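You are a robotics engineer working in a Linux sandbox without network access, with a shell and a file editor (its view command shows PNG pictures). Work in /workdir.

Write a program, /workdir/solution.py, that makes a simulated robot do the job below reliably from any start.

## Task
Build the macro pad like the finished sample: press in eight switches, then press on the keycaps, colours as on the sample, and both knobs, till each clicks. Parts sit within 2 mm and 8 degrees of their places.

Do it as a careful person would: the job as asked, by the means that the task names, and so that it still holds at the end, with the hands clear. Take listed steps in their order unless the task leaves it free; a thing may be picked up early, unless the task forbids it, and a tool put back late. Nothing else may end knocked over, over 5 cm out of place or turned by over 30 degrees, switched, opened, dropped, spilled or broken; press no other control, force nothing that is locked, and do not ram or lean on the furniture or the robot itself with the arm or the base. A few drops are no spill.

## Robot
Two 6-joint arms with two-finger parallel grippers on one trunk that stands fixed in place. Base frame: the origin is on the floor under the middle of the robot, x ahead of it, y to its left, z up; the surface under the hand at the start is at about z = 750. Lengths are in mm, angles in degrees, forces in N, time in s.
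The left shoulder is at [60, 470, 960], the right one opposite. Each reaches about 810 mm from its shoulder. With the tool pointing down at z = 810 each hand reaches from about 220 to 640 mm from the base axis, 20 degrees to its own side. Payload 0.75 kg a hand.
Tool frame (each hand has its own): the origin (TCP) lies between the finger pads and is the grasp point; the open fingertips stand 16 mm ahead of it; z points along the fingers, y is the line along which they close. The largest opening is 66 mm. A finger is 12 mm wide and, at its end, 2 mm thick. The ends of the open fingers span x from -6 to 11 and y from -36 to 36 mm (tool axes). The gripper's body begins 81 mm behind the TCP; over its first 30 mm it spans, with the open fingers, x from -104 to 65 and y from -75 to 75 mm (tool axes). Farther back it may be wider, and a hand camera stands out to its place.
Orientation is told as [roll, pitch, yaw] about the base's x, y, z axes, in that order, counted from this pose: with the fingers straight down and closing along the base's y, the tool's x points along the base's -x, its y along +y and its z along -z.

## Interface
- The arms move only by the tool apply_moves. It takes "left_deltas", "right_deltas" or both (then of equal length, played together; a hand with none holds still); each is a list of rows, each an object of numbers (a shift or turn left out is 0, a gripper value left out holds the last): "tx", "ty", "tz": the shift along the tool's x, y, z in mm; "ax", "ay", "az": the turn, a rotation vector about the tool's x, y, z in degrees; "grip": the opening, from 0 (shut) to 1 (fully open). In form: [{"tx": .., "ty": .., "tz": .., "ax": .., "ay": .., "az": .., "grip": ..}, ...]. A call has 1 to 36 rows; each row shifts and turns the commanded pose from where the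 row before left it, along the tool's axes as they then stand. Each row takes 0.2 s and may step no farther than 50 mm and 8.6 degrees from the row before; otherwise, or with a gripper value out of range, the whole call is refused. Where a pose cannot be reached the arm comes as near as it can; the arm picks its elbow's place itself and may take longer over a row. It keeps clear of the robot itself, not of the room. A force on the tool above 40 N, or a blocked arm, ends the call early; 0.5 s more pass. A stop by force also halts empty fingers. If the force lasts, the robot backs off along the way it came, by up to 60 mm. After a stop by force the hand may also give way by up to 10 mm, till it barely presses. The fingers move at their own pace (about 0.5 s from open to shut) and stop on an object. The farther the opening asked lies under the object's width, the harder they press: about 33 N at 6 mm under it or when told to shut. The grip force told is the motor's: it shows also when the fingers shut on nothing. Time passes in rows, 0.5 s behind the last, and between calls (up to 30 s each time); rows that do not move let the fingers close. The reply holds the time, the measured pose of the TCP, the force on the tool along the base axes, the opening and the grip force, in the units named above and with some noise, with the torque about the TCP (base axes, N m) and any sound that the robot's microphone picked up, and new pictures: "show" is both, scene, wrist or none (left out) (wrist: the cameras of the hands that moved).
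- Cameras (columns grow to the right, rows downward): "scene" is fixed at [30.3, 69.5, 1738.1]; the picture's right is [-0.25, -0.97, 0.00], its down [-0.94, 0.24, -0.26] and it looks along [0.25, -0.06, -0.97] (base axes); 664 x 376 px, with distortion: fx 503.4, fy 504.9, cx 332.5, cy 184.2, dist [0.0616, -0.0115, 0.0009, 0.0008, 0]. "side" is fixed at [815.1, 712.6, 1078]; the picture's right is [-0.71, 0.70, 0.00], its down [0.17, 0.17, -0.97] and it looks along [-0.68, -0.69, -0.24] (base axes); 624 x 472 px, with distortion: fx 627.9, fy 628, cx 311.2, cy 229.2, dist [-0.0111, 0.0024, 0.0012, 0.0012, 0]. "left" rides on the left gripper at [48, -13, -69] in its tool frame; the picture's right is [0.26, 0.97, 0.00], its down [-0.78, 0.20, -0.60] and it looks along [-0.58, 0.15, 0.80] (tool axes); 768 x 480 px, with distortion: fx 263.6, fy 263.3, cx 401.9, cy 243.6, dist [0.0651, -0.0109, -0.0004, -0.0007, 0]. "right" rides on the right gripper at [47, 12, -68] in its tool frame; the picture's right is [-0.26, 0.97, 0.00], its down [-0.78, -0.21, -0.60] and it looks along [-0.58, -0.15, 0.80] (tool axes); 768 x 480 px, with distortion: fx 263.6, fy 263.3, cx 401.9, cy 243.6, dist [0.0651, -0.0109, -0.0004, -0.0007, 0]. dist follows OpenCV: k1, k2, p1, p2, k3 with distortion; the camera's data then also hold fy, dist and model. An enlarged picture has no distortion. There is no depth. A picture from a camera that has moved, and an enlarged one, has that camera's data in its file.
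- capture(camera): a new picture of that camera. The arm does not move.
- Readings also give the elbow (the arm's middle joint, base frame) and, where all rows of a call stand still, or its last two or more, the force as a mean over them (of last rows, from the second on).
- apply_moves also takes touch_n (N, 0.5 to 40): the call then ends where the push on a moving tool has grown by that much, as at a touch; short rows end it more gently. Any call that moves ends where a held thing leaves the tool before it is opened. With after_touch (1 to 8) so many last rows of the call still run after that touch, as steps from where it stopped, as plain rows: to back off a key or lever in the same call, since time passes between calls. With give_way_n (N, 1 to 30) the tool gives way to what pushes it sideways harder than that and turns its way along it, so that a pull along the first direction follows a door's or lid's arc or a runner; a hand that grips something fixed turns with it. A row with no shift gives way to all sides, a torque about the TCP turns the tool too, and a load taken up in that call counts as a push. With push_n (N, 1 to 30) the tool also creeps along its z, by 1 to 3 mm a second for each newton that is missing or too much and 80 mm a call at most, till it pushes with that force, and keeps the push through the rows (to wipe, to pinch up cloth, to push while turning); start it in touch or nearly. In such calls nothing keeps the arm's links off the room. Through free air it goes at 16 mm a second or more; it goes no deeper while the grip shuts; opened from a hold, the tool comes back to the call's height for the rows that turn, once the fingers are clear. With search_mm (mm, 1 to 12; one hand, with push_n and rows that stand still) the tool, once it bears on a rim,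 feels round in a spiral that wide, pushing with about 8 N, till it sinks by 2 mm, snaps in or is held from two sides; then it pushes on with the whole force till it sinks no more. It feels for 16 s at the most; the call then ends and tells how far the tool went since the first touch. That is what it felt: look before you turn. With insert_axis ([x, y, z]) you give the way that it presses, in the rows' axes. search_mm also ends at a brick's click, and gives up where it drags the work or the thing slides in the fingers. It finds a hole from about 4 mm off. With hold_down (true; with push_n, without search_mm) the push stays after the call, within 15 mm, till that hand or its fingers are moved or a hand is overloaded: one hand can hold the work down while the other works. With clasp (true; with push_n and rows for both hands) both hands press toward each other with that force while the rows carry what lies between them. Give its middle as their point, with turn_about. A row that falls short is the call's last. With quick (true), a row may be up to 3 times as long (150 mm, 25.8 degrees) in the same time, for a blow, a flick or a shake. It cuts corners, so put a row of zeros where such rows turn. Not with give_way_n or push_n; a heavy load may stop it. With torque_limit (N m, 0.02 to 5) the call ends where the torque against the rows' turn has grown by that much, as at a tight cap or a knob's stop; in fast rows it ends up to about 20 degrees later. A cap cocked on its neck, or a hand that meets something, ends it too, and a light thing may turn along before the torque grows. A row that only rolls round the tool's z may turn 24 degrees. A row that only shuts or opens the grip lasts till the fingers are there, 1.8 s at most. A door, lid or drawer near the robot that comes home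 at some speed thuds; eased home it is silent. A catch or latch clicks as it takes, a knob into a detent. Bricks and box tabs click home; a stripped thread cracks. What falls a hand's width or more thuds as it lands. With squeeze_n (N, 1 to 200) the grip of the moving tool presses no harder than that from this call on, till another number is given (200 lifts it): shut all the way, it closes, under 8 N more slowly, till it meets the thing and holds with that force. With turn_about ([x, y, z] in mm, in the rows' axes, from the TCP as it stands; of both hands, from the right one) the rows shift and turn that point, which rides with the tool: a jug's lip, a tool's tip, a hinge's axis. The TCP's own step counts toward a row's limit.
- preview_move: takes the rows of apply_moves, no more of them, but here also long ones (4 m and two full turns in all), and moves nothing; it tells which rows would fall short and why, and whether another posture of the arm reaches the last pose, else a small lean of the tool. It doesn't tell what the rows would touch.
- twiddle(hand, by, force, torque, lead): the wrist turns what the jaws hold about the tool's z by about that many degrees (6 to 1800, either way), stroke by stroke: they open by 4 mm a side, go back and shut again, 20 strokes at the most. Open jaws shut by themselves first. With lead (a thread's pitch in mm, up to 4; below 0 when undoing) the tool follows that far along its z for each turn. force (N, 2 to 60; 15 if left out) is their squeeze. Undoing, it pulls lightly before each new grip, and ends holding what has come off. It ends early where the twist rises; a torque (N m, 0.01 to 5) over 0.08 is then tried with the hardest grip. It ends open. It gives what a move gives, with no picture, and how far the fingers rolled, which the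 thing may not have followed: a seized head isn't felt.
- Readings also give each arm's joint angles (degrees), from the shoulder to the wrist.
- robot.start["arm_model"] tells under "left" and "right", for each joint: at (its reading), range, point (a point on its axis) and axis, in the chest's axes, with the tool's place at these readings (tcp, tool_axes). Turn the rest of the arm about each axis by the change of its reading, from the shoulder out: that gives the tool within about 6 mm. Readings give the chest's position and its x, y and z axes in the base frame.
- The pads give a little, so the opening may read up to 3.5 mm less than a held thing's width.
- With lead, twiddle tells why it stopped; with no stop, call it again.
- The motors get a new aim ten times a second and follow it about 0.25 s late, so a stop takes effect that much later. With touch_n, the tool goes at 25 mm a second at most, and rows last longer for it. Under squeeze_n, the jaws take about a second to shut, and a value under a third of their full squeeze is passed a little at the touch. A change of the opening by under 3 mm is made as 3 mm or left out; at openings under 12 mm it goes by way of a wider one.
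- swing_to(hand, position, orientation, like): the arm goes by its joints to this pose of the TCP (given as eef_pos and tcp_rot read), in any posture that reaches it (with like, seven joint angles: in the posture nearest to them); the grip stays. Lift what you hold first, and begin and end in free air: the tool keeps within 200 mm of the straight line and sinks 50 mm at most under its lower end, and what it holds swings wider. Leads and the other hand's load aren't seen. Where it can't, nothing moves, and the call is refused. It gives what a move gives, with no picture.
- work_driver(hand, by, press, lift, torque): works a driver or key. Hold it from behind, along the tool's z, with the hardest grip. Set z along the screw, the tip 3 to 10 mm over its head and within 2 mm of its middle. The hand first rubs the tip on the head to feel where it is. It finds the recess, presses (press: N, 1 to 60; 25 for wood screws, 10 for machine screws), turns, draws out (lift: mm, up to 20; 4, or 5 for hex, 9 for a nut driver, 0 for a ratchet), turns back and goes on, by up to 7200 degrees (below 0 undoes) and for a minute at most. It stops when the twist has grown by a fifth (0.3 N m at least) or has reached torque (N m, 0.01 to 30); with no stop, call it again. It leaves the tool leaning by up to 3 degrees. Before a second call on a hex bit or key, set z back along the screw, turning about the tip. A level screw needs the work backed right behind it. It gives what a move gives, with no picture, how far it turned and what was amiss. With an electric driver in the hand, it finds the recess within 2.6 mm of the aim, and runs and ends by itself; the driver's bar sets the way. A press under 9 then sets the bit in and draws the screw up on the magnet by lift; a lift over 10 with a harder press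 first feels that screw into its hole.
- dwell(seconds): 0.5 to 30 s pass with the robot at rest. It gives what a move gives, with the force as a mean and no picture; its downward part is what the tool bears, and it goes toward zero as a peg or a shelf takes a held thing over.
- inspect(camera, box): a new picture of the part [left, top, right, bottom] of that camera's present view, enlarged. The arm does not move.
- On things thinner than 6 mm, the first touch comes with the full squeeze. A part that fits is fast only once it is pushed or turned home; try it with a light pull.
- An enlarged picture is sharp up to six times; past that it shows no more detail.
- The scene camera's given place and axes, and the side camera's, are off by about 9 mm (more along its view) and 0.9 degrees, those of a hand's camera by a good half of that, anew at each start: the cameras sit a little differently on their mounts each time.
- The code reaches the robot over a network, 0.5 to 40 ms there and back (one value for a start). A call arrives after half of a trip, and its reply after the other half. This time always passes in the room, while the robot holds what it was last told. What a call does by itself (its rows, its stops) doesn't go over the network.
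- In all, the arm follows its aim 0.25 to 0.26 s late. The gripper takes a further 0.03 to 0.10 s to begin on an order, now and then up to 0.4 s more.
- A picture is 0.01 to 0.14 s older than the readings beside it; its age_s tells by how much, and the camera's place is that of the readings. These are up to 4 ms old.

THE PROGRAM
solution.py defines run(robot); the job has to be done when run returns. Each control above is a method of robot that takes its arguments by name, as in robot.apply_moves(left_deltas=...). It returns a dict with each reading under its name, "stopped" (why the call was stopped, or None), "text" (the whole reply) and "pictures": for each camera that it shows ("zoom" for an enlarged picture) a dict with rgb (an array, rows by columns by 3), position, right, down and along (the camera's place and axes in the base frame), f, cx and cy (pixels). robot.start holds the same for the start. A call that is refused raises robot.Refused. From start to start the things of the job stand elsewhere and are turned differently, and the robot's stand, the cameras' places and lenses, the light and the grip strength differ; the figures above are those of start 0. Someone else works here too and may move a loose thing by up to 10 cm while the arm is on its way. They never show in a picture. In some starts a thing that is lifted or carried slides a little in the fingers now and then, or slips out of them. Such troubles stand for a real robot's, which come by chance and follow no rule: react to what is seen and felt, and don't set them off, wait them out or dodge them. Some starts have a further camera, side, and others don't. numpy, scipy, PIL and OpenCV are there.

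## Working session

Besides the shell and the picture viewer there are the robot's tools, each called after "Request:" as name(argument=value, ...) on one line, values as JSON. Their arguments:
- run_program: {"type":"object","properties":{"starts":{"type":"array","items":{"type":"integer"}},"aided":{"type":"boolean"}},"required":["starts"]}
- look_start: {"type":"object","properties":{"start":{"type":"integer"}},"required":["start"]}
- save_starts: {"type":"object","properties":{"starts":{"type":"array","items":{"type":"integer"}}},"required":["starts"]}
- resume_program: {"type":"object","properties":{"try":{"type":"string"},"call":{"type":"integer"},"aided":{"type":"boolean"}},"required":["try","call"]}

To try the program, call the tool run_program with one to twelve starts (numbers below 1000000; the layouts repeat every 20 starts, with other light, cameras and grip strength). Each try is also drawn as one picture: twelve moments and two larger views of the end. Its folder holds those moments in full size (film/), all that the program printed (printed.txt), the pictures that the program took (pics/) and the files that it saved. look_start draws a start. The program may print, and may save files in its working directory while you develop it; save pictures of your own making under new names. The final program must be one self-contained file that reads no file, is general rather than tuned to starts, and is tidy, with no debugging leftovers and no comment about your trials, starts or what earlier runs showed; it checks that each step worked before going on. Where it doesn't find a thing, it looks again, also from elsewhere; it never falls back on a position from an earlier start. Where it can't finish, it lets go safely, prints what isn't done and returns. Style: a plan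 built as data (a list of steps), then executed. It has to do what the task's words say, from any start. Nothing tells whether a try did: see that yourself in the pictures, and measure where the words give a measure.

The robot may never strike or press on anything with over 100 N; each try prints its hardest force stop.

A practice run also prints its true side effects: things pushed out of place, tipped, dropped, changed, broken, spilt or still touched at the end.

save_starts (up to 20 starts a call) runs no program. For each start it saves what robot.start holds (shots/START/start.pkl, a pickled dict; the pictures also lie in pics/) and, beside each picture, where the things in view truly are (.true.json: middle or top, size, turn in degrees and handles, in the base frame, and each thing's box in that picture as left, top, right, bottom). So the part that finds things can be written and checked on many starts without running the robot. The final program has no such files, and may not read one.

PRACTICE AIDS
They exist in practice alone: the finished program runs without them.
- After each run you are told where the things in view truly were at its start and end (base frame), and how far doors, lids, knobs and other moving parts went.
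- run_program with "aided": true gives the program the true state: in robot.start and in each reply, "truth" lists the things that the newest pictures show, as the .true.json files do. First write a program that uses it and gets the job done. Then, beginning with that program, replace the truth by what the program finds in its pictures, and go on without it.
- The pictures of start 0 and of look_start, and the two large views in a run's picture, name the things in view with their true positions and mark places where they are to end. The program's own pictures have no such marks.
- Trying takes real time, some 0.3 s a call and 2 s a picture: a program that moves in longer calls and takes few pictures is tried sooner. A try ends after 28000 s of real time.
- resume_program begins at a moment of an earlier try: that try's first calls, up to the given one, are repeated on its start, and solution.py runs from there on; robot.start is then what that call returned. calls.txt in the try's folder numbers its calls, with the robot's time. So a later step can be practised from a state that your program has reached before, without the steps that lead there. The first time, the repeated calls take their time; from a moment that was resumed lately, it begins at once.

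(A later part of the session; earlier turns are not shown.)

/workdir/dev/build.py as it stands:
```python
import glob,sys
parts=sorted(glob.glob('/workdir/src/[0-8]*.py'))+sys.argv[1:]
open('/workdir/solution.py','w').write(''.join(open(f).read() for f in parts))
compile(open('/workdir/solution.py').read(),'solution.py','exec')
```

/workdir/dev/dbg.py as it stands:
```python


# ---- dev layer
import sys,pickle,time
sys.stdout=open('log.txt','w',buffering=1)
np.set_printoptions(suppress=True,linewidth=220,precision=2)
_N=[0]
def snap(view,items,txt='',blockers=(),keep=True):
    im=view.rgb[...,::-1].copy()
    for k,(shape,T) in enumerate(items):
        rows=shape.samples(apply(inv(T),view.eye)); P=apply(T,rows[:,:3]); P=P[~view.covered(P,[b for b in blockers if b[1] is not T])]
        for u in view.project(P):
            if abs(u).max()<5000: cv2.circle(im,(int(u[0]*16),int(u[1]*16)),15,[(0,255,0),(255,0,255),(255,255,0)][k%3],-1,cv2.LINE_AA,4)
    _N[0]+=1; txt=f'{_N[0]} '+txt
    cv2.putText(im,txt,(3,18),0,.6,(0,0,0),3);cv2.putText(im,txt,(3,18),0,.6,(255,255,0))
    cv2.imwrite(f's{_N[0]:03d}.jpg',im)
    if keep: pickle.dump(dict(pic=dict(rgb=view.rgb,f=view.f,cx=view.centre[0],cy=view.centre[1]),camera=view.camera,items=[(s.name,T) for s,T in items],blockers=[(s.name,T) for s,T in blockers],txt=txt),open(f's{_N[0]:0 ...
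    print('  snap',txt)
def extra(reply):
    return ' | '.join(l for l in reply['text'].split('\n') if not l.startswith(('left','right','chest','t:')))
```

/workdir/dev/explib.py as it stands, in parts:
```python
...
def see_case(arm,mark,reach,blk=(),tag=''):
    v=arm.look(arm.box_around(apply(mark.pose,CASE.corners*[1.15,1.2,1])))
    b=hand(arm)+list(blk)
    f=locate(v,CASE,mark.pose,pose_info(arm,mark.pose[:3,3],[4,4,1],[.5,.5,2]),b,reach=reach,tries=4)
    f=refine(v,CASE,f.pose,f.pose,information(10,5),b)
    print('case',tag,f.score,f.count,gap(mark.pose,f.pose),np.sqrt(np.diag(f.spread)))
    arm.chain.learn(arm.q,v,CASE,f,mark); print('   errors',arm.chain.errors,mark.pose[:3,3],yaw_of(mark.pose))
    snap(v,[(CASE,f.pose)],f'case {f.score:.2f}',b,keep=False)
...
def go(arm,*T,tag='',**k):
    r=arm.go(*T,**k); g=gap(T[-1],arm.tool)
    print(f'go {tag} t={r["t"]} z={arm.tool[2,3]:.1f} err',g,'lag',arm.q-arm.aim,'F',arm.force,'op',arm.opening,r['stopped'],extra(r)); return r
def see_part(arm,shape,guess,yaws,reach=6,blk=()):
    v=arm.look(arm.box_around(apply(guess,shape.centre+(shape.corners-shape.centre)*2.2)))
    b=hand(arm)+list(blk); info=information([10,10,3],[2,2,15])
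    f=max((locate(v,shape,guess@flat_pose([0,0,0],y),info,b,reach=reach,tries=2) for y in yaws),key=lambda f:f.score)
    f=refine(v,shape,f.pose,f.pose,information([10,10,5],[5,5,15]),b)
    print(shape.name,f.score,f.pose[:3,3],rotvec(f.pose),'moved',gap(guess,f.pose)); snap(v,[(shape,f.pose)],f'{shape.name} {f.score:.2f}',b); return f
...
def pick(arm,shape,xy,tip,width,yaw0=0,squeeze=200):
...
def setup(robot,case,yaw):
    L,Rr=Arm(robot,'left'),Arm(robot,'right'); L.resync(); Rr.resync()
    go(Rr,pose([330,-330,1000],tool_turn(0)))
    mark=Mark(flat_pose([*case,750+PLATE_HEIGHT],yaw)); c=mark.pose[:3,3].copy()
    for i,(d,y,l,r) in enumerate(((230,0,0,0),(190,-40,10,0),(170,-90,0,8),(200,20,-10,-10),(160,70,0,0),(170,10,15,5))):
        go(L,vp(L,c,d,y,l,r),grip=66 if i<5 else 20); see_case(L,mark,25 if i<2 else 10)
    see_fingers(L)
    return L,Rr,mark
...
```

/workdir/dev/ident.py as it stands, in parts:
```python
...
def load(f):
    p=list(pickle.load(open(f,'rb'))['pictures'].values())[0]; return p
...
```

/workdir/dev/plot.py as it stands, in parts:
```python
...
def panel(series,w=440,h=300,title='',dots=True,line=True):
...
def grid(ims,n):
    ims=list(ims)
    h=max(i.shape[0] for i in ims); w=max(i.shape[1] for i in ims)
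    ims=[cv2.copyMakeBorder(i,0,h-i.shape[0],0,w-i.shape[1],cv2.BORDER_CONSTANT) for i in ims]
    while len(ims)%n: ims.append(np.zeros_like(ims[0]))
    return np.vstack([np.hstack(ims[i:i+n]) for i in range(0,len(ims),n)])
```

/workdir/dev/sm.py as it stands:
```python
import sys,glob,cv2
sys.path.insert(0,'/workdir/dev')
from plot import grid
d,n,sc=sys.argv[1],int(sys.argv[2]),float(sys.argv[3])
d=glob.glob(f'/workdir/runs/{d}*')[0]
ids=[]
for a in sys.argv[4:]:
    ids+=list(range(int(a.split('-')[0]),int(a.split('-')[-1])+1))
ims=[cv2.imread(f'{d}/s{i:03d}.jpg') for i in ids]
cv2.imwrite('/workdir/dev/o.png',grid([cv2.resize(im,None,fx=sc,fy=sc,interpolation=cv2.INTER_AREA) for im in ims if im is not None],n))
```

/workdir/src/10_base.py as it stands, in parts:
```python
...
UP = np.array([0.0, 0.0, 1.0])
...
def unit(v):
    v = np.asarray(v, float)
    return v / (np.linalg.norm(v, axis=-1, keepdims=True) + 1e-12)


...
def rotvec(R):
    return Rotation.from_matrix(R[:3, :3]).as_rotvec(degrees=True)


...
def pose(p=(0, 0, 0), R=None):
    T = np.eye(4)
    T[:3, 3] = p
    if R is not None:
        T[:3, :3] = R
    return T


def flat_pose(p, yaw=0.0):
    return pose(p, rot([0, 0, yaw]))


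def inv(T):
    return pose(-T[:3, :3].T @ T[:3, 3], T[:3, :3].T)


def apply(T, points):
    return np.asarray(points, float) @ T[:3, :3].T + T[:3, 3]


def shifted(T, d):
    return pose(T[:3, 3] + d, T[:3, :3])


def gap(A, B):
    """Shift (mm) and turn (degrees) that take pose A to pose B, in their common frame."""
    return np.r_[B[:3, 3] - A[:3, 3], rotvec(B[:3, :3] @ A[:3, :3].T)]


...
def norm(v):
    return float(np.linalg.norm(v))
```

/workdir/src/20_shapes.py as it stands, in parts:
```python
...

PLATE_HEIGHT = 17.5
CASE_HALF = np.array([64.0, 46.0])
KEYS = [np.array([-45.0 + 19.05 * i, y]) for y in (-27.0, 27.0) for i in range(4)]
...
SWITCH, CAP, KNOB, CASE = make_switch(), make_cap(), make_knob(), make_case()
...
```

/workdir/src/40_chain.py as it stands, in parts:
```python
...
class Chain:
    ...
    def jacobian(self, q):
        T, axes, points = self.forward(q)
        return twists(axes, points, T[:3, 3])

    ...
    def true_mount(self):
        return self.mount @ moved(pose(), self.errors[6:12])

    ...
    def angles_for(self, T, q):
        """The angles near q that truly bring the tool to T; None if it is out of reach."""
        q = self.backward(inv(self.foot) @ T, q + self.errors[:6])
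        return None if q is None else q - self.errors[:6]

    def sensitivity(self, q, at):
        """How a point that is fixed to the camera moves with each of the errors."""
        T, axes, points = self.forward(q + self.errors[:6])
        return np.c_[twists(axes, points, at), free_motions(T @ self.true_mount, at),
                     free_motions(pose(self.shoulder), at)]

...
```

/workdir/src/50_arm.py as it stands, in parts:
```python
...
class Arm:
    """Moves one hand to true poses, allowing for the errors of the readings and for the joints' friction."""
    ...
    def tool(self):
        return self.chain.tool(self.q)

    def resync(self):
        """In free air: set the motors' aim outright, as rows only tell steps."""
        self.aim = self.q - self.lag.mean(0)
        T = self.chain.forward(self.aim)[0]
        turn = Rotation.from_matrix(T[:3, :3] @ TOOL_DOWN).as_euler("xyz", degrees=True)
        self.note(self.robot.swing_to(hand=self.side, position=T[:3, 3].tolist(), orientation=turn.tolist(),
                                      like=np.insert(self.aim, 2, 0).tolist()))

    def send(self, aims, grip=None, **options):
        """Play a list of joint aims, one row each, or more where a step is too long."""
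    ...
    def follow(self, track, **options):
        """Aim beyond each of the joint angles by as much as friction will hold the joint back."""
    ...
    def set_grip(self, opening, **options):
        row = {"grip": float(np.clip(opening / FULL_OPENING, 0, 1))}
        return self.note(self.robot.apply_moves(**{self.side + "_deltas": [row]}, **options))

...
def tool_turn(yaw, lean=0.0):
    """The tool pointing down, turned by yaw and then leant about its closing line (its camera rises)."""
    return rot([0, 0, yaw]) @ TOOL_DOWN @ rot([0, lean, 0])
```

```bash
cd /workdir/dev; cat plot.py | head -30; cat > t5.py <<'E'
from core import *
log=pickle.load(open('../runs/007_start0/log.pkl','rb')); P=[]
for tag in ('r0','r2','r4','r3','r1','p0','p2','p4'):
    j=int(tag[1]); l=[x for x in log if x[0]==tag]; c=np.array([x[1][j] for x in l]); m=np.array([x[2][j] for x in l]); i=np.arange(len(l))
    P.append(panel([(i,c-c[0]),(i,m-c[0])],title=tag,w=340,h=300))
cv2.imwrite('o.png',grid(P,4))
E
python3 t5.py
```

```text
import numpy as np, cv2
COL=[(200,0,0),(0,140,0),(0,0,220),(0,150,200),(180,0,180),(120,120,0),(0,0,0),(100,100,100)]
def panel(series,w=440,h=300,title='',dots=True,line=True):
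    im=np.full((h,w,3),255,np.uint8)
    X=np.concatenate([s[0] for s in series]);Y=np.concatenate([s[1] for s in series])
    x0,x1,y0,y1=X.min(),X.max(),Y.min(),Y.max()
    if x1==x0:x1+=1
    if y1==y0:y1+=1
    f=lambda x,y:(int(40+(x-x0)/(x1-x0)*(w-50)),int(h-20-(y-y0)/(y1-y0)*(h-40)))
    for a,b,ax in((x0,x1,0),(y0,y1,1)):
        st=10**np.floor(np.log10((b-a)/2)); 
        if (b-a)/st>10: st*=2
        for v in np.arange(np.ceil(a/st),np.floor(b/st)+1)*st:
            p,q=(f(v,y0),f(v,y1)) if ax==0 else (f(x0,v),f(x1,v))
            cv2.line(im,p,q,(150,150,150) if abs(v)<1e-9 else (230,230,230),1)
            cv2.putText(im,'%g'%round(v,4),(p[0]-10,h-5) if ax==0 else (0,p[1]+4),0,.35,(0,0,0))
    for i,(x,y) in enumerate(series):
        pts=np.array([f(a,b) for a,b in zip(x,y)])
        if line: cv2.polylines(im,[pts],False,COL[i%8],1,cv2.LINE_AA)
        if dots:
            for p in pts: cv2.circle(im,tuple(int(v) for v in p),2,COL[i%8],-1)
    cv2.putText(im,title,(45,14),0,.45,(0,0,0))
    return im
def grid(ims,n):
    ims=list(ims)
    h=max(i.shape[0] for i in ims); w=max(i.shape[1] for i in ims)
    ims=[cv2.copyMakeBorder(i,0,h-i.shape[0],0,w-i.shape[1],cv2.BORDER_CONSTANT) for i in ims]
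    while len(ims)%n: ims.append(np.zeros_like(ims[0]))
    return np.vstack([np.hstack(ims[i:i+n]) for i in range(0,len(ims),n)])
```

View /workdir/dev/o.png

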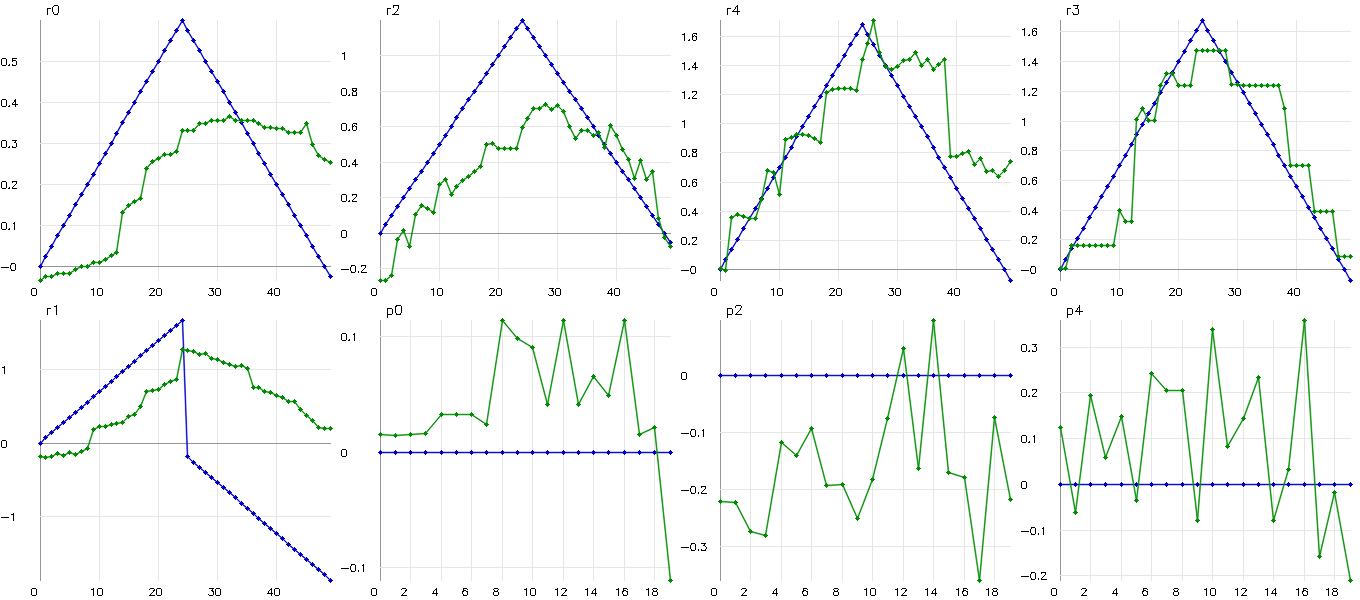

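```bash
cd /workdir; sed -i 's/PLATE_HEIGHT = 17.5/PLATE_HEIGHT = 18.0/' src/20_shapes.py; cat >> dev/explib.py <<'E'
STIFF=np.array([4.7,4.7,4.7,1.55,1.55,1.55])
def nudge(arm,point,goal,tag='',tol=.15):
    """move tool point to goal with J1-3"""
    T=arm.tool; p=apply(T,point); J=arm.chain.sensitivity(arm.q,p)[:3,:3]
    d=np.linalg.solve(J,goal-p); lever=np.linalg.norm(J,axis=0)
    if d[1]<0: d[1]=0; d[[0,2]]=np.linalg.solve(J[:2][:,[0,2]],(goal-p)[:2])
    way=np.r_[np.where(abs(d)*lever>tol,np.sign(d),0),0,0,0]; d=np.r_[d,0,0,0]*abs(way)
    if way[1]==0: way[1]=.7
    q0=arm.q.copy(); aim=q0+d-arm.lag.mean(0)-way*(arm.lag[1]-arm.lag[0])/2
    arm.send([aim-d/2,aim] if abs(d).max()>.3 else [aim])
    for j in range(3):
        if abs(way[j])==1:
            w=int(way[j]>0); arm.lag[w,j]+=.7*(arm.q[j]-arm.aim[j]-arm.lag[w,j])
    e=apply(arm.tool,point)-goal
    print('nudge',tag,'d',d[:3],'got',(arm.q-q0),'err',e,'lag',(arm.q-arm.aim)[:3]); return e
def press(arm,point,goal,F,n=2):
    p=apply(arm.tool,point); J=arm.chain.sensitivity(arm.q,p)[:3,:6]
    d=np.r_[np.linalg.solve(J[:,:3],goal-p),0,0,0]; way=np.r_[0,1,np.clip(d[2]/.1,-1,1),0,0,0]
    aim=arm.q+d-arm.lag.mean(0)-way*(arm.lag[1]-arm.lag[0])/2+J.T@[0,0,-F]*57.3/1000/STIFF
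    a0=arm.aim.copy(); return arm.send([a0+(aim-a0)*(i+1)/n for i in range(n)])
def insert(L,shape,H,mark,seat,rim,yaw0,off=(0,0,0),blk=(),forces=(0,4,8,12,16,20,25,30),rel=6):
    seat0=seat; seat=seat@flat_pose([off[0],off[1],0],off[2])
    def goal(H,h):
        S=mark.pose@seat
        cands=[shifted(S@flat_pose([0,0,0],k*90),UP*h)@inv(H) for k in range(4)] if shape is not KNOB else [shifted(S@flat_pose([0,0,0],k*5),UP*h)@inv(H) for k in range(72)]
        return min(cands,key=lambda T:norm(rotvec(T[:3,:3]@tool_turn(yaw0).T)))
    go(L,goal(H,rim+55),goal(H,rim+30),tag='over')
    see_case(L,mark,5,[(shape,L.tool@H)]+list(blk))
    f=see_part(L,shape,L.tool@H,[0],reach=2); H=inv(L.tool)@f.pose; H=shifted(H,H[:3,3]*0+[0,0,0])
    H[:3,3]+=(H[:3,3]-L.chain.true_mount[:3,3])*BIAS[shape.name]
    go(L,goal(H,rim+7),pace=10,tag='hover')
    S=(mark.pose@seat)[:3,3]; pt=H[:3,3]; h0=L.opening
    for h in (3.5,1.5,1.5,1.5,1.5):
        e=nudge(L,pt,S+UP*(rim+h))
        if h<2 and norm(e[:2])<.3: break
    print('rot err',gap(goal(H,0),L.tool)[3:])
    back=inv(mark.pose@seat0)
    for F in forces:
        r=press(L,pt,S,F)
        print('F',F,r['t'],'at',apply(back,apply(L.tool,pt)),L.force,L.opening,r['stopped'],extra(r))
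        if r['stopped'] or 'click' in r['text']: break
    f=see_part(L,shape,L.tool@H,[0],reach=4); print('   in case',(back@f.pose)[:3,3],'slid',(inv(L.tool)@f.pose)[:3,3]-H[:3,3])
    press(L,pt,apply(L.tool,pt),0,1)
    r=L.set_grip(h0+rel); print(L.opening,extra(r))
    go(L,shifted(L.tool,UP*10),shifted(L.tool,UP*40),pace=15); f=see_part(L,shape,mark.pose@seat0,[0],reach=6); print('   RESULT',off,(back@f.pose)[:3,3],rotvec(back@f.pose))
BIAS={'switch':.012,'cap':0.005,'knob':0.005}
E
cat > dev/exp3.py <<'E'
def run(robot):
    L,Rr,mark=setup(robot,(411,113),-81); blk=[]
    sw=[(441,229),(467,334),(310,362),(248,288),(495,144),(256,432),(226,381),(258,95)]
    offs=[(0,0,0),(0,0,0),(.8,0,0),(0,.8,0),(1.4,0,0),(0,1.4,0),(0,0,5),(0,2.2,0)]
    for i,(xy,off) in enumerate(zip(sw,offs)):
        print('=====',xy,off)
        H=pick(L,SWITCH,xy,4.0 if i%2 else 3.0,15.6,squeeze=25)
        if L.opening<5: L.resync(); continue
        seat=pose([*KEYS[i],-5]); insert(L,SWITCH,H,mark,seat,5,9,off,blk); blk.append((SWITCH,mark.pose@seat))
    go(L,shifted(L.tool,UP*50))
E
python3 dev/build.py dev/dbg.py dev/explib.py dev/exp3.py
```

```text
(no output)
```

Request:
run_program(starts=[0])

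```text
start 0: the program ran to its end; ended at 230 s after 275 calls; force stops 1, the hardest at 40 N; side effects: none; picture: runs/010_start0/film.png
truly, at the start (base frame, mm): macro pad case middle [411.0, 113.0, 765.0], turned -81.0 degrees; key switch middle [257.0, 90.0, 758.0], turned 14.0 degrees; red blank keycap middle [359.0, -159.0, 755.0], turned 97.0 degrees; key switch middle [248.0, 283.0, 758.0], turned -62.0 degrees; white blank keycap middle [293.0, -94.0, 760.0], turned -177.0 degrees; key switch middle [467.0, 324.0, 758.0], turned 106.0 degrees; teal blank keycap middle [286.0, -225.0, 755.0], turned 29.0 degrees; key switch middle [494.0, 133.0, 758.0], turned 38.0 degrees; yellow blank keycap middle [290.0, 239.0, 755.0], turned 11.0 degrees; key switch middle [441.0, 219.0, 758.0], turned 11.0 degrees; teal blank keycap middle [260.0, 46.0, 755.0], turned 174.0 degrees; key switch middle [310.0, 357.0, 758.0], turned 115.0 degrees; yellow blank keycap middle [351.0, -203.0, 755.0], turned -147.0 degrees; key switch middle [256.0, 432.0, 758.0], turned 20.0 degrees; white blank keycap middle [357.0, 214.0, 755.0], turned -72.0 degrees; key switch middle [226.0, 379.0, 758.0], turned 21.0 degrees
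truly, at the end (base frame, mm): macro pad case middle [411.0, 116.0, 765.0], turned -80.0 degrees; key switch middle [440.0, 108.0, 773.0], turned 12.0 degrees; red blank keycap middle [359.0, -159.0, 755.0], turned 97.0 degrees; key switch middle [386.0, 100.0, 772.0], turned -80.0 degrees; white blank keycap middle [293.0, -94.0, 760.0], turned -177.0 degrees; key switch middle [380.0, 137.0, 771.0], turned 100.0 degrees; teal blank keycap middle [286.0, -225.0, 755.0], turned 29.0 degrees; key switch middle [214.0, 408.0, 758.0], turned 22.0 degrees; yellow blank keycap middle [290.0, 239.0, 755.0], turned 11.0 degrees; key switch middle [377.0, 156.0, 772.0], turned 10.0 degrees; teal blank keycap middle [260.0, 46.0, 755.0], turned 174.0 degrees; key switch middle [383.0, 119.0, 772.0], turned 99.0 degrees; yellow blank keycap middle [351.0, -203.0, 755.0], turned -147.0 degrees; key switch middle [433.0, 147.0, 772.0], turned 10.0 degrees; white blank keycap middle [357.0, 214.0, 755.0], turned -72.0 degrees; key switch middle [436.0, 129.0, 774.0], turned 22.0 degrees
```

```bash
cd /workdir; cut -c1-200 runs/010_start0/log.txt | grep -E "^(=====|nudge|F |rot|   in|   RES|held|closed|[0-9])"
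```

```text
===== (441, 229) (0, 0, 0)
closed 14.7 24.3 
held [ 2.69 -0.14 18.92] [-0.58 -0.51  0.35]
nudge  d [ 0.11  0.64 -0.25] got [ 0.11  0.78 -0.46  0.07 -0.04 -0.04] err [ 0.71 -0.95 -0.25] lag [-0.24  0.36  0.43]
nudge  d [-0.02  0.19  0.08] got [-0.01  0.23  0.04 -0.04 -0.06  0.1 ] err [ 0.25 -0.18 -0.21] lag [ 0.04  0.36 -0.36]
nudge  d [0.   0.   0.04] got [-0.01 -0.01  0.07  0.03  0.08 -0.03] err [-0.29  0.36 -0.39] lag [-0.11  0.68 -0.33]
nudge  d [ 0.    0.   -0.06] got [ 0.01 -0.   -0.24 -0.01  0.24  0.03] err [ 0.25 -0.23  0.6 ] lag [-0.09  0.68  0.32]
nudge  d [0.   0.07 0.  ] got [ 0.02  0.04 -0.05  0.08 -0.07 -0.03] err [ 0.34 -0.87  0.48] lag [-0.08  0.32 -0.04]
rot err [ 0.1   0.39 -0.03]
F 0 34.5 at [ 0.26 -0.27  4.35] [-8.1  8.5  8.5] 14.7 None 
F 4 35.4 at [-0.18 -0.25  3.17] [-8.2  8.2 12.4] 14.7 None 
F 8 36.3 at [-0.95 -0.16  1.32] [-7.1  8.2 13. ] 14.3 None 
F 12 37.2 at [-0.84 -0.08  1.22] [-5.1  6.8 16.1] 14.3 None 
F 16 38.2 at [-0.84 -0.08  1.12] [-2.6  2.4 21.4] 14.3 None 
F 20 39.1 at [-0.74 -0.1   1.01] [-4.2  4.6 23.8] 14.3 None 
F 25 40.0 at [-0.72 -0.01  0.92] [ 0.9  1.8 31.1] 14.3 None 
F 30 40.9 at [-0.71  0.04  0.82] [ 0.6  1.5 35.3] 14.3 None 
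   in case [-0.09 -0.38  2.76] slid [ 0.59 -0.55 -1.74]
20.6 
   RESULT (0, 0, 0) [-0.63  0.47  3.17] [3.26 0.17 0.09]
===== (467, 334) (0, 0, 0)
closed 14.7 24.2 
held [ 3.55  0.01 19.8 ] [0.48 1.16 0.23]
nudge  d [ 0.1   0.42 -0.22] got [ 0.02  0.51 -0.25  0.08  0.02 -0.24] err [ 0.17  0.5  -0.6 ] lag [-0.23  0.26  0.61]
nudge  d [ 0.06  0.26 -0.15] got [ 0.05  0.26 -0.02 -0.03 -0.02  0.06] err [-0.48  0.77 -0.56] lag [-0.22  0.23  0.75]
nudge  d [ 0.03  0.   -0.13] got [ 0.01  0.05 -0.63  0.02  0.37 -0.08] err [ 1.42 -1.38  1.68] lag [-0.22  0.63  0.21]
nudge  d [0.   0.08 0.24] got [-0.01  0.05  0.61  0.12 -0.25  0.  ] err [-1.26  0.91 -1.25] lag [-0.02  0.2  -0.01]
nudge  d [-0.03  0.   -0.22] got [-0.03 -0.01 -0.13  0.1   0.19 -0.08] err [-1.19  0.72 -0.65] lag [0.21 0.56 0.45]
rot err [ 0.41  0.61 -0.17]
F 0 60.2 at [-0.32 -0.29  1.37] [-7.   7.1  7. ] 14.7 None 
F 4 61.1 at [-0.18 -0.11  1.2 ] [-6.4  7.7 10.1] 14.7 None 
F 8 62.1 at [-0.28 -0.16  0.43] [-7.4  7.6 13.3] 14.7 None heard: snap
F 12 63.0 at [-0.28 -0.16  0.43] [-6.2  5.8 13.9] 14.7 None 
F 16 63.9 at [-0.22 -0.15  0.34] [-5.4  5.5 17.9] 14.7 None 
F 20 64.8 at [-0.21 -0.05  0.24] [-2.6  3.3 23. ] 14.7 None 
F 25 65.8 at [-0.21 -0.05  0.15] [-0.5  1.7 26.9] 14.7 None 
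F 30 66.7 at [-0.1   0.03  0.04] [ 2.9 -2.9 34.6] 14.7 None 
   in case [ 0.1  -0.59  0.82] slid [ 0.63 -0.14 -0.63]
20.6 
   RESULT (0, 0, 0) [-1.81  0.29  1.6 ] [ 3.19  0.22 -0.82]
===== (310, 362) (0.8, 0, 0)
closed 14.7 23.8 
held [ 3.49 -0.03 18.87] [-0.03  0.48 -0.1 ]
nudge  d [ 0.    0.49 -0.35] got [ 0.02  0.54 -0.4   0.05  0.02 -0.41] err [-0.1  -0.22 -0.19] lag [-0.01  0.29  0.52]
nudge  d [-0.03  0.28 -0.12] got [-0.05  0.2   0.01  0.04 -0.06 -0.18] err [-0.27  0.32  0.13] lag [0.09 0.19 0.67]
nudge  d [ 0.    0.06 -0.09] got [ 0.03  0.19 -0.19 -0.07  0.08  0.07] err [-0.06  0.06 -0.66] lag [-0.01  0.35  0.53]
rot err [ 0.34  0.58 -0.76]
F 0 85.9 at [1.67 0.48 5.12] [-6.4  7.   7.6] 14.7 None 
F 4 86.8 at [2.3  0.86 4.93] [-3.8  3.6 12.6] 14.7 None 
F 8 87.7 at [2.2  0.87 4.53] [-4.9  5.1 14.9] 14.7 None 
F 12 88.7 at [2.31 0.95 4.43] [ 0.7  0.9 20.7] 14.7 None 
F 16 89.6 at [2.35 1.14 4.13] [ 0.6 -0.2 21.7] 14.7 None 
F 20 90.5 at [2.21 0.94 3.13] [ 2.8 -2.5 21.4] 14.7 None 
F 25 91.4 at [1.93 0.68 1.16] [ 1.5 -1.8 23. ] 14.7 None 
F 30 92.4 at [2.1  0.83 0.94] [ 3.4 -2.1 30.1] 14.7 None 
   in case [2.54 0.21 5.55] slid [ 0.47 -0.31 -4.28]
20.6 
   RESULT (0.8, 0, 0) [0.   1.08 0.55] [-1.42 -3.75 -0.42]
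===== (248, 288) (0, 0.8, 0)
closed 14.7 24.2 
held [ 3.03 -0.12 19.53] [-0.42  0.07  0.48]
nudge  d [ 0.    0.47 -0.14] got [ 0.05  0.38 -0.06 -0.24  0.01  0.16] err [0.15 0.57 0.37] lag [0.01 0.4  0.39]
nudge  d [ 0.06  0.4  -0.25] got [ 0.04  0.29 -0.02 -0.02 -0.05  0.14] err [-0.49  0.83  0.  ] lag [-0.2   0.3   0.59]
nudge  d [ 0.02  0.1  -0.19] got [ 0.01  0.18 -0.28 -0.    0.1   0.02] err [ 0.02  0.14 -0.3 ] lag [-0.21  0.42  0.44]
rot err [0.69 0.35 0.59]
F 0 112.0 at [0.19 0.87 4.93] [-10.4  11.4   8.9] 14.7 None 
F 4 113.0 at [0.32 0.66 4.15] [-9.1 12.  11.6] 14.7 None 
F 8 113.9 at [0.35 0.74 4.08] [-8.5  9.5 15.7] 14.7 None 
F 12 114.8 at [0.28 0.62 3.89] [-6.8  7.7 17.7] 14.7 None 
F 16 115.7 at [0.07 0.86 3.01] [-7.3  7.2 20.5] 14.7 None 
F 20 116.7 at [-0.63  0.39  0.67] [-7.2  7.1 19.9] 14.7 None 
F 25 117.6 at [-0.51  0.47  0.57] [ 1.1 -0.2 26.9] 14.7 None 
F 30 118.5 at [-0.56  0.39  0.49] [-4.3  4.9 28.7] 14.7 None 
   in case [-0.08 -0.33  4.33] slid [ 0.71 -0.3  -3.8 ]
20.6 
   RESULT (0, 0.8, 0) [-2.   -0.92  3.29] [-0.18  0.   -0.52]
===== (495, 144) (1.4, 0, 0)
closed 14.7 22.3 
held [ 4.54 -0.09 19.53] [-0.    0.5   0.09]
nudge  d [ 0.02  0.48 -0.2 ] got [ 0.09  0.5  -0.46  0.1   0.03 -0.16] err [ 0.66 -1.68  0.93] lag [-0.2   0.48  0.4 ]
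nudge  d [-0.11  0.31  0.08] got [-0.17  0.09  0.25 -0.05  0.01  0.06] err [0.04 0.81 1.1 ] lag [ 0.2   0.26 -0.07]
nudge  d [ 0.08  0.22 -0.18] got [ 0.01  0.33 -0.05  0.03 -0.   -0.01] err [-0.65  1.18 -1.46] lag [-0.29  0.44  0.61]
nudge  d [ 0.06  0.   -0.18] got [ 0.22 -0.01 -0.25 -0.02  0.12  0.15] err [-0.74 -1.04 -0.29] lag [-0.11  0.78  0.5 ]
nudge  d [-0.15  0.    0.  ] got [-0.16  0.02 -0.05 -0.09 -0.04 -0.01] err [ 0.57 -0.04 -0.29] lag [0.22 0.81 0.15]
rot err [ 0.24  0.28 -0.17]
F 0 139.2 at [2.46 1.7  4.81] [-10.9   9.6  10. ] 14.7 None 
F 4 140.1 at [2.57 1.78 4.71] [-4.5  2.8 13. ] 14.7 None 
F 8 141.0 at [2.46 1.75 4.61] [-1.7  1.  15.5] 14.7 None 
F 12 141.9 at [2.32 1.45 3.12] [-0.1 -1.3 16.5] 14.7 None 
F 16 142.9 at [2.36 1.3  1.1 ] [ 6.1 -4.4 18.8] 14.7 None 
F 20 143.8 at [2.04 0.96 0.19] [ 8.2 -6.  25.8] 14.7 None 
F 25 144.7 at [2.   0.99 0.07] [10.2 -8.1 29.2] 14.7 None 
F 30 145.7 at [ 2.06  1.   -0.05] [ 6.6 -4.5 33.4] 14.7 None 
   in case [2.3  0.96 5.37] slid [ 0.32 -0.51 -5.12]
20.6 
   RESULT (1.4, 0, 0) [-0.61  0.57  4.34] [ 0.31 -3.49  1.03]
===== (256, 432) (0, 1.4, 0)
closed 14.7 24.4 
held [ 2.25 -0.18 19.21] [-0.06 -0.62 -0.43]
nudge  d [ 0.08  0.33 -0.24] got [ 0.09  0.4  -0.3   0.02  0.04  0.08] err [-0.1  -0.14 -0.34] lag [-0.11  0.42  0.61]
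nudge  d [-0.02  0.26 -0.13] got [ 0.    0.02 -0.05 -0.    0.02  0.  ] err [ 0.   -0.23  1.66] lag [0.16 0.16 0.71]
rot err [0.34 0.33 0.07]
F 0 165.5 at [0.47 2.15 4.92] [-10.2   8.3   8.2] 14.7 None 
F 4 166.4 at [0.79 2.25 4.72] [-5.2  5.3 11.8] 14.7 None 
F 8 167.3 at [0.72 2.4  4.46] [-1.7  0.1 17.6] 14.7 None 
F 12 168.4 at [0.8  2.23 4.39] [-8.5  7.6 18.5] 14.7 None 
F 16 169.3 at [0.78 2.34 3.51] [-7.1  6.5 19.6] 14.7 None 
F 20 170.2 at [0.57 1.93 1.92] [-1.1  0.8 21.1] 14.7 None 
F 25 171.1 at [0.17 1.55 0.44] [-1.9  1.2 24. ] 14.3 None 
F 30 172.1 at [0.19 1.65 0.24] [ 2.9 -3.2 32.2] 14.3 None 
   in case [0.58 2.1  5.14] slid [-0.14 -0.4  -4.67]
20.3 
   RESULT (0, 1.4, 0) [-5.96  0.76 -0.04] [-0.37  0.06  0.39]
===== (226, 381) (0, 0, 5)
closed 14.7 22.5 
held [ 0.71 -0.23 15.52] [-1.27 -0.26  0.09]
nudge  d [ 0.23  0.33 -0.35] got [ 0.22  0.44 -0.39 -0.06  0.03  0.04] err [ 0.05  0.41 -0.84] lag [-0.1   0.48  0.61]
nudge  d [ 0.04  0.2  -0.14] got [ 0.04 -0.    0.01  0.03 -0.23  0.02] err [ 0.38 -0.46  1.13] lag [-0.1   0.24  0.77]
nudge  d [-0.    0.11  0.04] got [ 0.03  0.25 -0.06 -0.08  0.11  0.16] err [-0.24  0.12 -0.82] lag [0.14 0.45 0.15]
rot err [0.58 0.19 0.4 ]
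F 0 192.7 at [1.9  1.77 4.95] [-10.5   8.7   7.1] 14.7 None 
F 4 193.7 at [1.98 1.87 4.87] [-3.2  2.2 11. ] 14.7 None 
F 8 194.6 at [2.   1.96 4.67] [ 4.  -2.9 16. ] 14.7 None 
F 12 195.5 at [2.04 1.98 4.56] [ 6.5 -5.9 21.8] 14.7 None 
F 16 196.4 at [2.06 2.07 4.46] [ 7.  -6.4 24.4] 14.7 None 
F 20 197.4 at [1.92 1.89 4.46] [-1.7  1.4 22. ] 14.7 None 
F 25 198.3 at [2.1  1.76 4.26] [ 4.7 -4.3 29.7] 14.7 None 
F 30 199.2 at [2.14 1.88 4.03] [ 8.6 -7.7 35.9] 14.7 None 
   in case [2.46 1.5  5.33] slid [ 0.63 -0.23 -1.2 ]
20.6 
   RESULT (0, 0, 5) [2.67 2.84 7.92] [0.17 0.13 5.31]
===== (258, 95) (0, 2.2, 0)
closed 14.7 22.3 
held [ 3.17 -0.25 19.15] [-0.1   0.3   0.21]
nudge  d [ 0.02  0.58 -0.33] got [ 0.18  0.24 -0.4  -0.05 -0.13  0.2 ] err [ 0.63 -2.31  3.41] lag [0.05 0.04 0.41]
nudge  d [-0.14  0.58  0.03] got [ 0.03  0.14 -0.2   0.07 -0.02  0.  ] err [ 0.94 -3.25  5.1 ] lag [ 0.48 -0.3  -0.08]
nudge  d [-0.19  0.43  0.24] got [-0.03  0.04  0.02  0.14 -0.22  0.01] err [ 1.22 -3.83  4.66] lag [ 0.6  -0.57 -0.24]
nudge  d [-0.22  0.3   0.41] got [-0.07  0.06 -0.06  0.22 -0.11  0.03] err [ 1.56 -4.32  4.42] lag [ 0.7  -0.69 -0.64]
nudge  d [-0.23  0.2   0.56] got [-0.06  0.01  0.01  0.16 -0.04 -0.03] err [ 1.6  -4.36  4.29] lag [ 0.83 -0.81 -1.04]
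rot err [-0.68 -0.04  0.7 ]
F 0 220.0 at [ 5.79  2.84 10.15] [-4.7  0.7 17.7] 14.7 None 
F 4 220.9 at [2.73 0.78 1.23] [  7.7 -11.2  18.2] 14.7 None 
F 8 221.9 at [2.62 0.76 0.4 ] [  8.7 -12.6  22.7] 14.7 None 
F 12 222.8 at [2.62 0.77 0.26] [  7.7 -10.2  25.5] 14.7 None 
F 16 223.7 at [2.66 0.79 0.12] [  8.1 -10.8  28.8] 14.7 None 
F 20 224.7 at [ 2.67  0.8  -0.02] [ 10.1 -14.4  32.3] 14.7 None 
F 25 225.6 at [2.62 0.62 0.75] [-2.4  2.6  4.7] 14.7 stopped in row 2 (left hand): the force on the tool passed its limit at 40 N (the readings are from after the stop); the commanded pose is now the 
   in case [2.19 2.59 3.79] slid [-1.99  0.46 -2.93]
20.3 stops so far: 1, the hardest at 40 N
   RESULT (0, 2.2, 0) [-5.66  0.21  1.89] [-1.37  1.25  1.77]
```

```bash
cd /workdir; grep -E "snap|RESULT" runs/010_start0/log.txt | grep -B2 RESULT | grep snap | awk '{print $2}' | tr '\n' ' '; python3 dev/sm.py 010 4 0.45 $(grep -E "snap [0-9]|RESULT" runs/010_start0/log.txt | grep -B2 RESULT | grep snap | awk '{print $2}' | tr '\n' ' ')
```

```text
15 16 24 25 33 34 42 43 51 52 60 61 69 70 78 79 
```

View /workdir/dev/o.png

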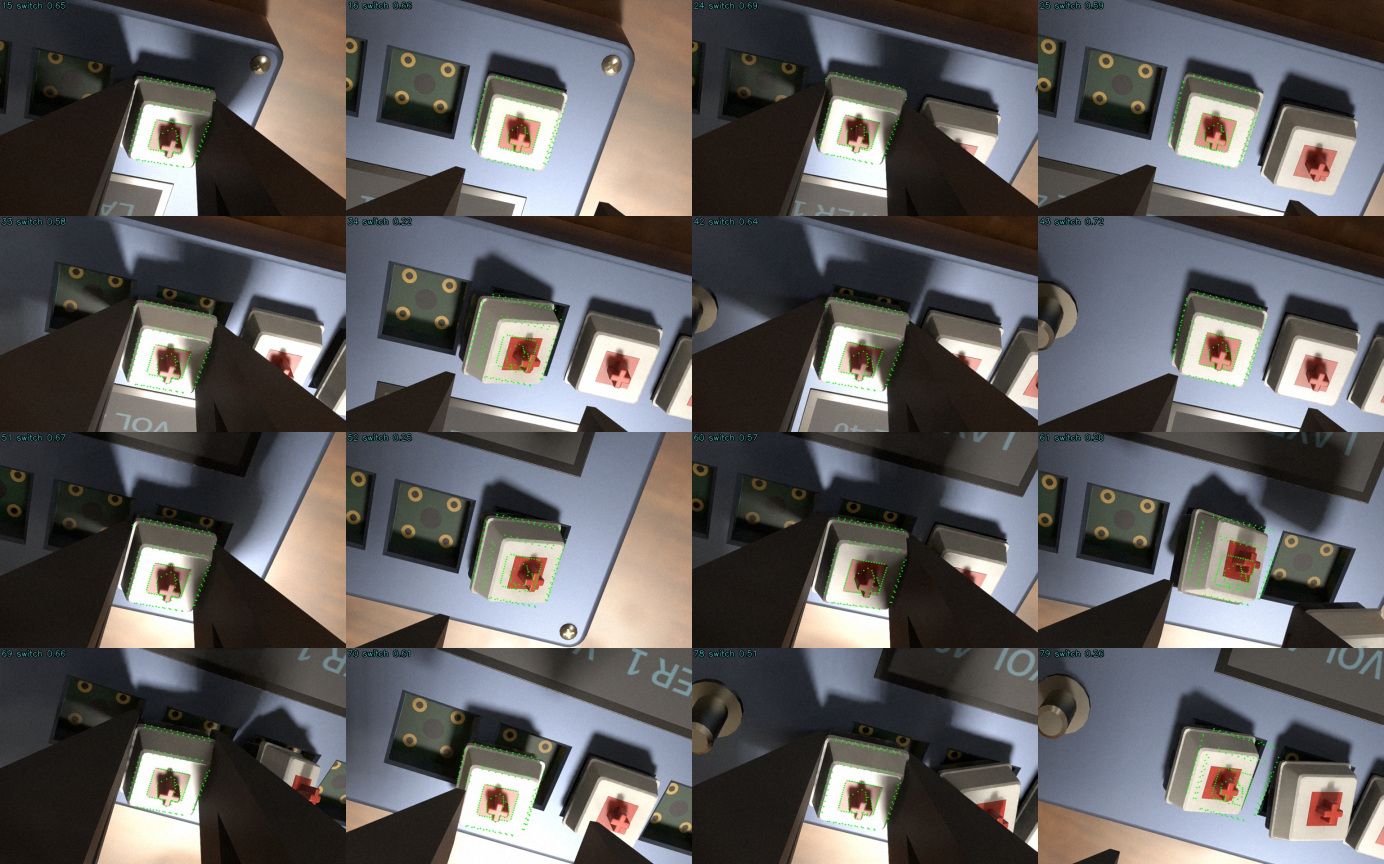

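```bash
cd /workdir; cat > dev/exp4.py <<'E'
def run(robot):
    L,Rr=Arm(robot,'left'),Arm(robot,'right'); L.resync(); Rr.resync()
    go(Rr,pose([330,-330,1000],tool_turn(0))); rng=np.random.default_rng(0); log=[]
    for P in ([440,90,860],[330,200,860]):
        G=pose(P,tool_turn(-90)); go(L,shifted(G,UP*30),G); go(L,shifted(G,UP*30),G)
        pats={'a':[1,1,.5,0],'b':[1,1,.75,.5,.25,0],'c':[1,.4,0],'d':[1,0],'e':[1,.5,.2,.05,0]}
        for j,back in ((0,.7),(2,1.8),(4,1.5),(3,1.5)):
            for name,pat in pats.items():
                if j>2 and name in 'be': continue
                e=[];o=[]
                base=L.q.copy()
                for k in range(8):
                    t=base[j]+rng.uniform(-.1,.1); mid=L.q-L.lag.mean(0); p0=L.tool[:3,3]; q0=L.q.copy(); J=L.chain.jacobian(q0)[:3]
                    aims=[]
                    for s in pat:
                        a=mid.copy(); a[j]=t-L.lag[1,j]-s*back; aims.append(a)
                    L.send(aims)
                    miss=L.tool[:3,3]-p0-J[:,j]*(t-q0[j]); u=unit(J[:2,j]); e.append([miss[:2]@u,miss[:2]@[-u[1],u[0]],miss[2]]); o.append(L.q[j]-L.aim[j])
                e=np.array(e); print(P,'J',j+1,name,'mean',e.mean(0),'sd',e[1:].std(0),'lag %.2f sd %.3f'%(np.mean(o),np.std(o[1:])),e[:,0])
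        for name,hs in (('v1',[12,12,6,0]),('v2',[12,12,9,6,3,0]),('v3',[8,4,0]),('v4',[20,20,12,6,2,0])):
            e=[]
            for k in range(8):
                Gk=shifted(G,np.r_[rng.uniform(-.4,.4,2),0]); L.follow([L.chain.angles_for(shifted(Gk,UP*h),L.q) for h in hs]); g=gap(Gk,L.tool)[:3]; u=unit((G[:3,3]-L.chain.shoulder)[:2]); e.append([g[:2]@u,g[:2]@[-u[1],u[0]],g[2]])
            e=np.array(e); print(P,name,'mean',e.mean(0),'sd',e[1:].std(0),e[:,0])
E
python3 dev/build.py dev/dbg.py dev/explib.py dev/exp4.py
```

```text
(no output)
```

Request:
run_program(starts=[0,7])

```text
start 0: the program ran to its end; ended at 434 s after 327 calls; force stops 0; side effects: none; picture: runs/011_start0/film.png
truly, at the start (base frame, mm): macro pad case middle [411.0, 113.0, 765.0], turned -81.0 degrees; key switch middle [257.0, 90.0, 758.0], turned 14.0 degrees; red blank keycap middle [359.0, -159.0, 755.0], turned 97.0 degrees; key switch middle [248.0, 283.0, 758.0], turned -62.0 degrees; white blank keycap middle [293.0, -94.0, 760.0], turned -177.0 degrees; key switch middle [467.0, 324.0, 758.0], turned 106.0 degrees; teal blank keycap middle [286.0, -225.0, 755.0], turned 29.0 degrees; key switch middle [494.0, 133.0, 758.0], turned 38.0 degrees; yellow blank keycap middle [290.0, 239.0, 755.0], turned 11.0 degrees; key switch middle [441.0, 219.0, 758.0], turned 11.0 degrees; teal blank keycap middle [260.0, 46.0, 755.0], turned 174.0 degrees; key switch middle [310.0, 357.0, 758.0], turned 115.0 degrees; yellow blank keycap middle [351.0, -203.0, 755.0], turned -147.0 degrees; key switch middle [256.0, 432.0, 758.0], turned 20.0 degrees; white blank keycap middle [357.0, 214.0, 755.0], turned -72.0 degrees; key switch middle [226.0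, 379.0, 758.0], turned 21.0 degrees
truly, at the end (base frame, mm): macro pad case middle [411.0, 113.0, 765.0], turned -81.0 degrees; key switch middle [257.0, 90.0, 758.0], turned 14.0 degrees; red blank keycap middle [359.0, -159.0, 755.0], turned 97.0 degrees; key switch middle [248.0, 283.0, 758.0], turned -62.0 degrees; white blank keycap middle [293.0, -94.0, 760.0], turned -177.0 degrees; key switch middle [467.0, 324.0, 758.0], turned 106.0 degrees; teal blank keycap middle [286.0, -225.0, 755.0], turned 29.0 degrees; key switch middle [494.0, 133.0, 758.0], turned 38.0 degrees; yellow blank keycap middle [290.0, 239.0, 755.0], turned 11.0 degrees; key switch middle [441.0, 219.0, 758.0], turned 11.0 degrees; teal blank keycap middle [260.0, 46.0, 755.0], turned 174.0 degrees; key switch middle [310.0, 357.0, 758.0], turned 115.0 degrees; yellow blank keycap middle [351.0, -203.0, 755.0], turned -147.0 degrees; key switch middle [256.0, 432.0, 758.0], turned 20.0 degrees; white blank keycap middle [357.0, 214.0, 755.0], turned -72.0 degrees; key switch middle [226.0, 379.0, 758.0], turned 21.0 degrees

start 7: the program ran to its end; ended at 427 s after 327 calls; force stops 0; side effects: none; picture: runs/011_start7/film.png
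truly, at the start (base frame, mm): macro pad case middle [395.0, 30.0, 765.0], turned -90.0 degrees; key switch middle [460.0, 195.0, 758.0], turned 132.0 degrees; red blank keycap middle [328.0, -318.0, 755.0], turned 178.0 degrees; key switch middle [489.0, -21.0, 758.0], turned 149.0 degrees; white blank keycap middle [317.0, -159.0, 760.0], turned 51.0 degrees; key switch middle [291.0, 375.0, 758.0], turned -132.0 degrees; teal blank keycap middle [305.0, 126.0, 755.0], turned -54.0 degrees; key switch middle [421.0, 119.0, 758.0], turned 87.0 degrees; yellow blank keycap middle [373.0, -240.0, 755.0], turned 155.0 degrees; key switch middle [480.0, 19.0, 758.0], turned 132.0 degrees; teal blank keycap middle [380.0, -286.0, 755.0], turned -123.0 degrees; key switch middle [316.0, 40.0, 758.0], turned -31.0 degrees; yellow blank keycap middle [240.0, -309.0, 755.0], turned -105.0 degrees; key switch middle [492.0, 273.0, 758.0], turned 7.0 degrees; white blank keycap middle [240.0, -23.0, 755.0], turned -11.0 degrees; key switch middle [230.0, 59.0, 758.0], turned -45.0 degrees
truly, at the end (base frame, mm): macro pad case middle [395.0, 30.0, 765.0], turned -90.0 degrees; key switch middle [460.0, 195.0, 758.0], turned 132.0 degrees; red blank keycap middle [328.0, -318.0, 755.0], turned 178.0 degrees; key switch middle [489.0, -21.0, 758.0], turned 149.0 degrees; white blank keycap middle [317.0, -159.0, 760.0], turned 51.0 degrees; key switch middle [291.0, 375.0, 758.0], turned -132.0 degrees; teal blank keycap middle [305.0, 126.0, 755.0], turned -54.0 degrees; key switch middle [421.0, 119.0, 758.0], turned 87.0 degrees; yellow blank keycap middle [373.0, -240.0, 755.0], turned 155.0 degrees; key switch middle [480.0, 19.0, 758.0], turned 132.0 degrees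; teal blank keycap middle [380.0, -286.0, 755.0], turned -123.0 degrees; key switch middle [316.0, 40.0, 758.0], turned -31.0 degrees; yellow blank keycap middle [240.0, -309.0, 755.0], turned -105.0 degrees; key switch middle [492.0, 273.0, 758.0], turned 7.0 degrees; white blank keycap middle [240.0, -23.0, 755.0], turned -11.0 degrees; key switch middle [230.0, 59.0, 758.0], turned -45.0 degrees
```

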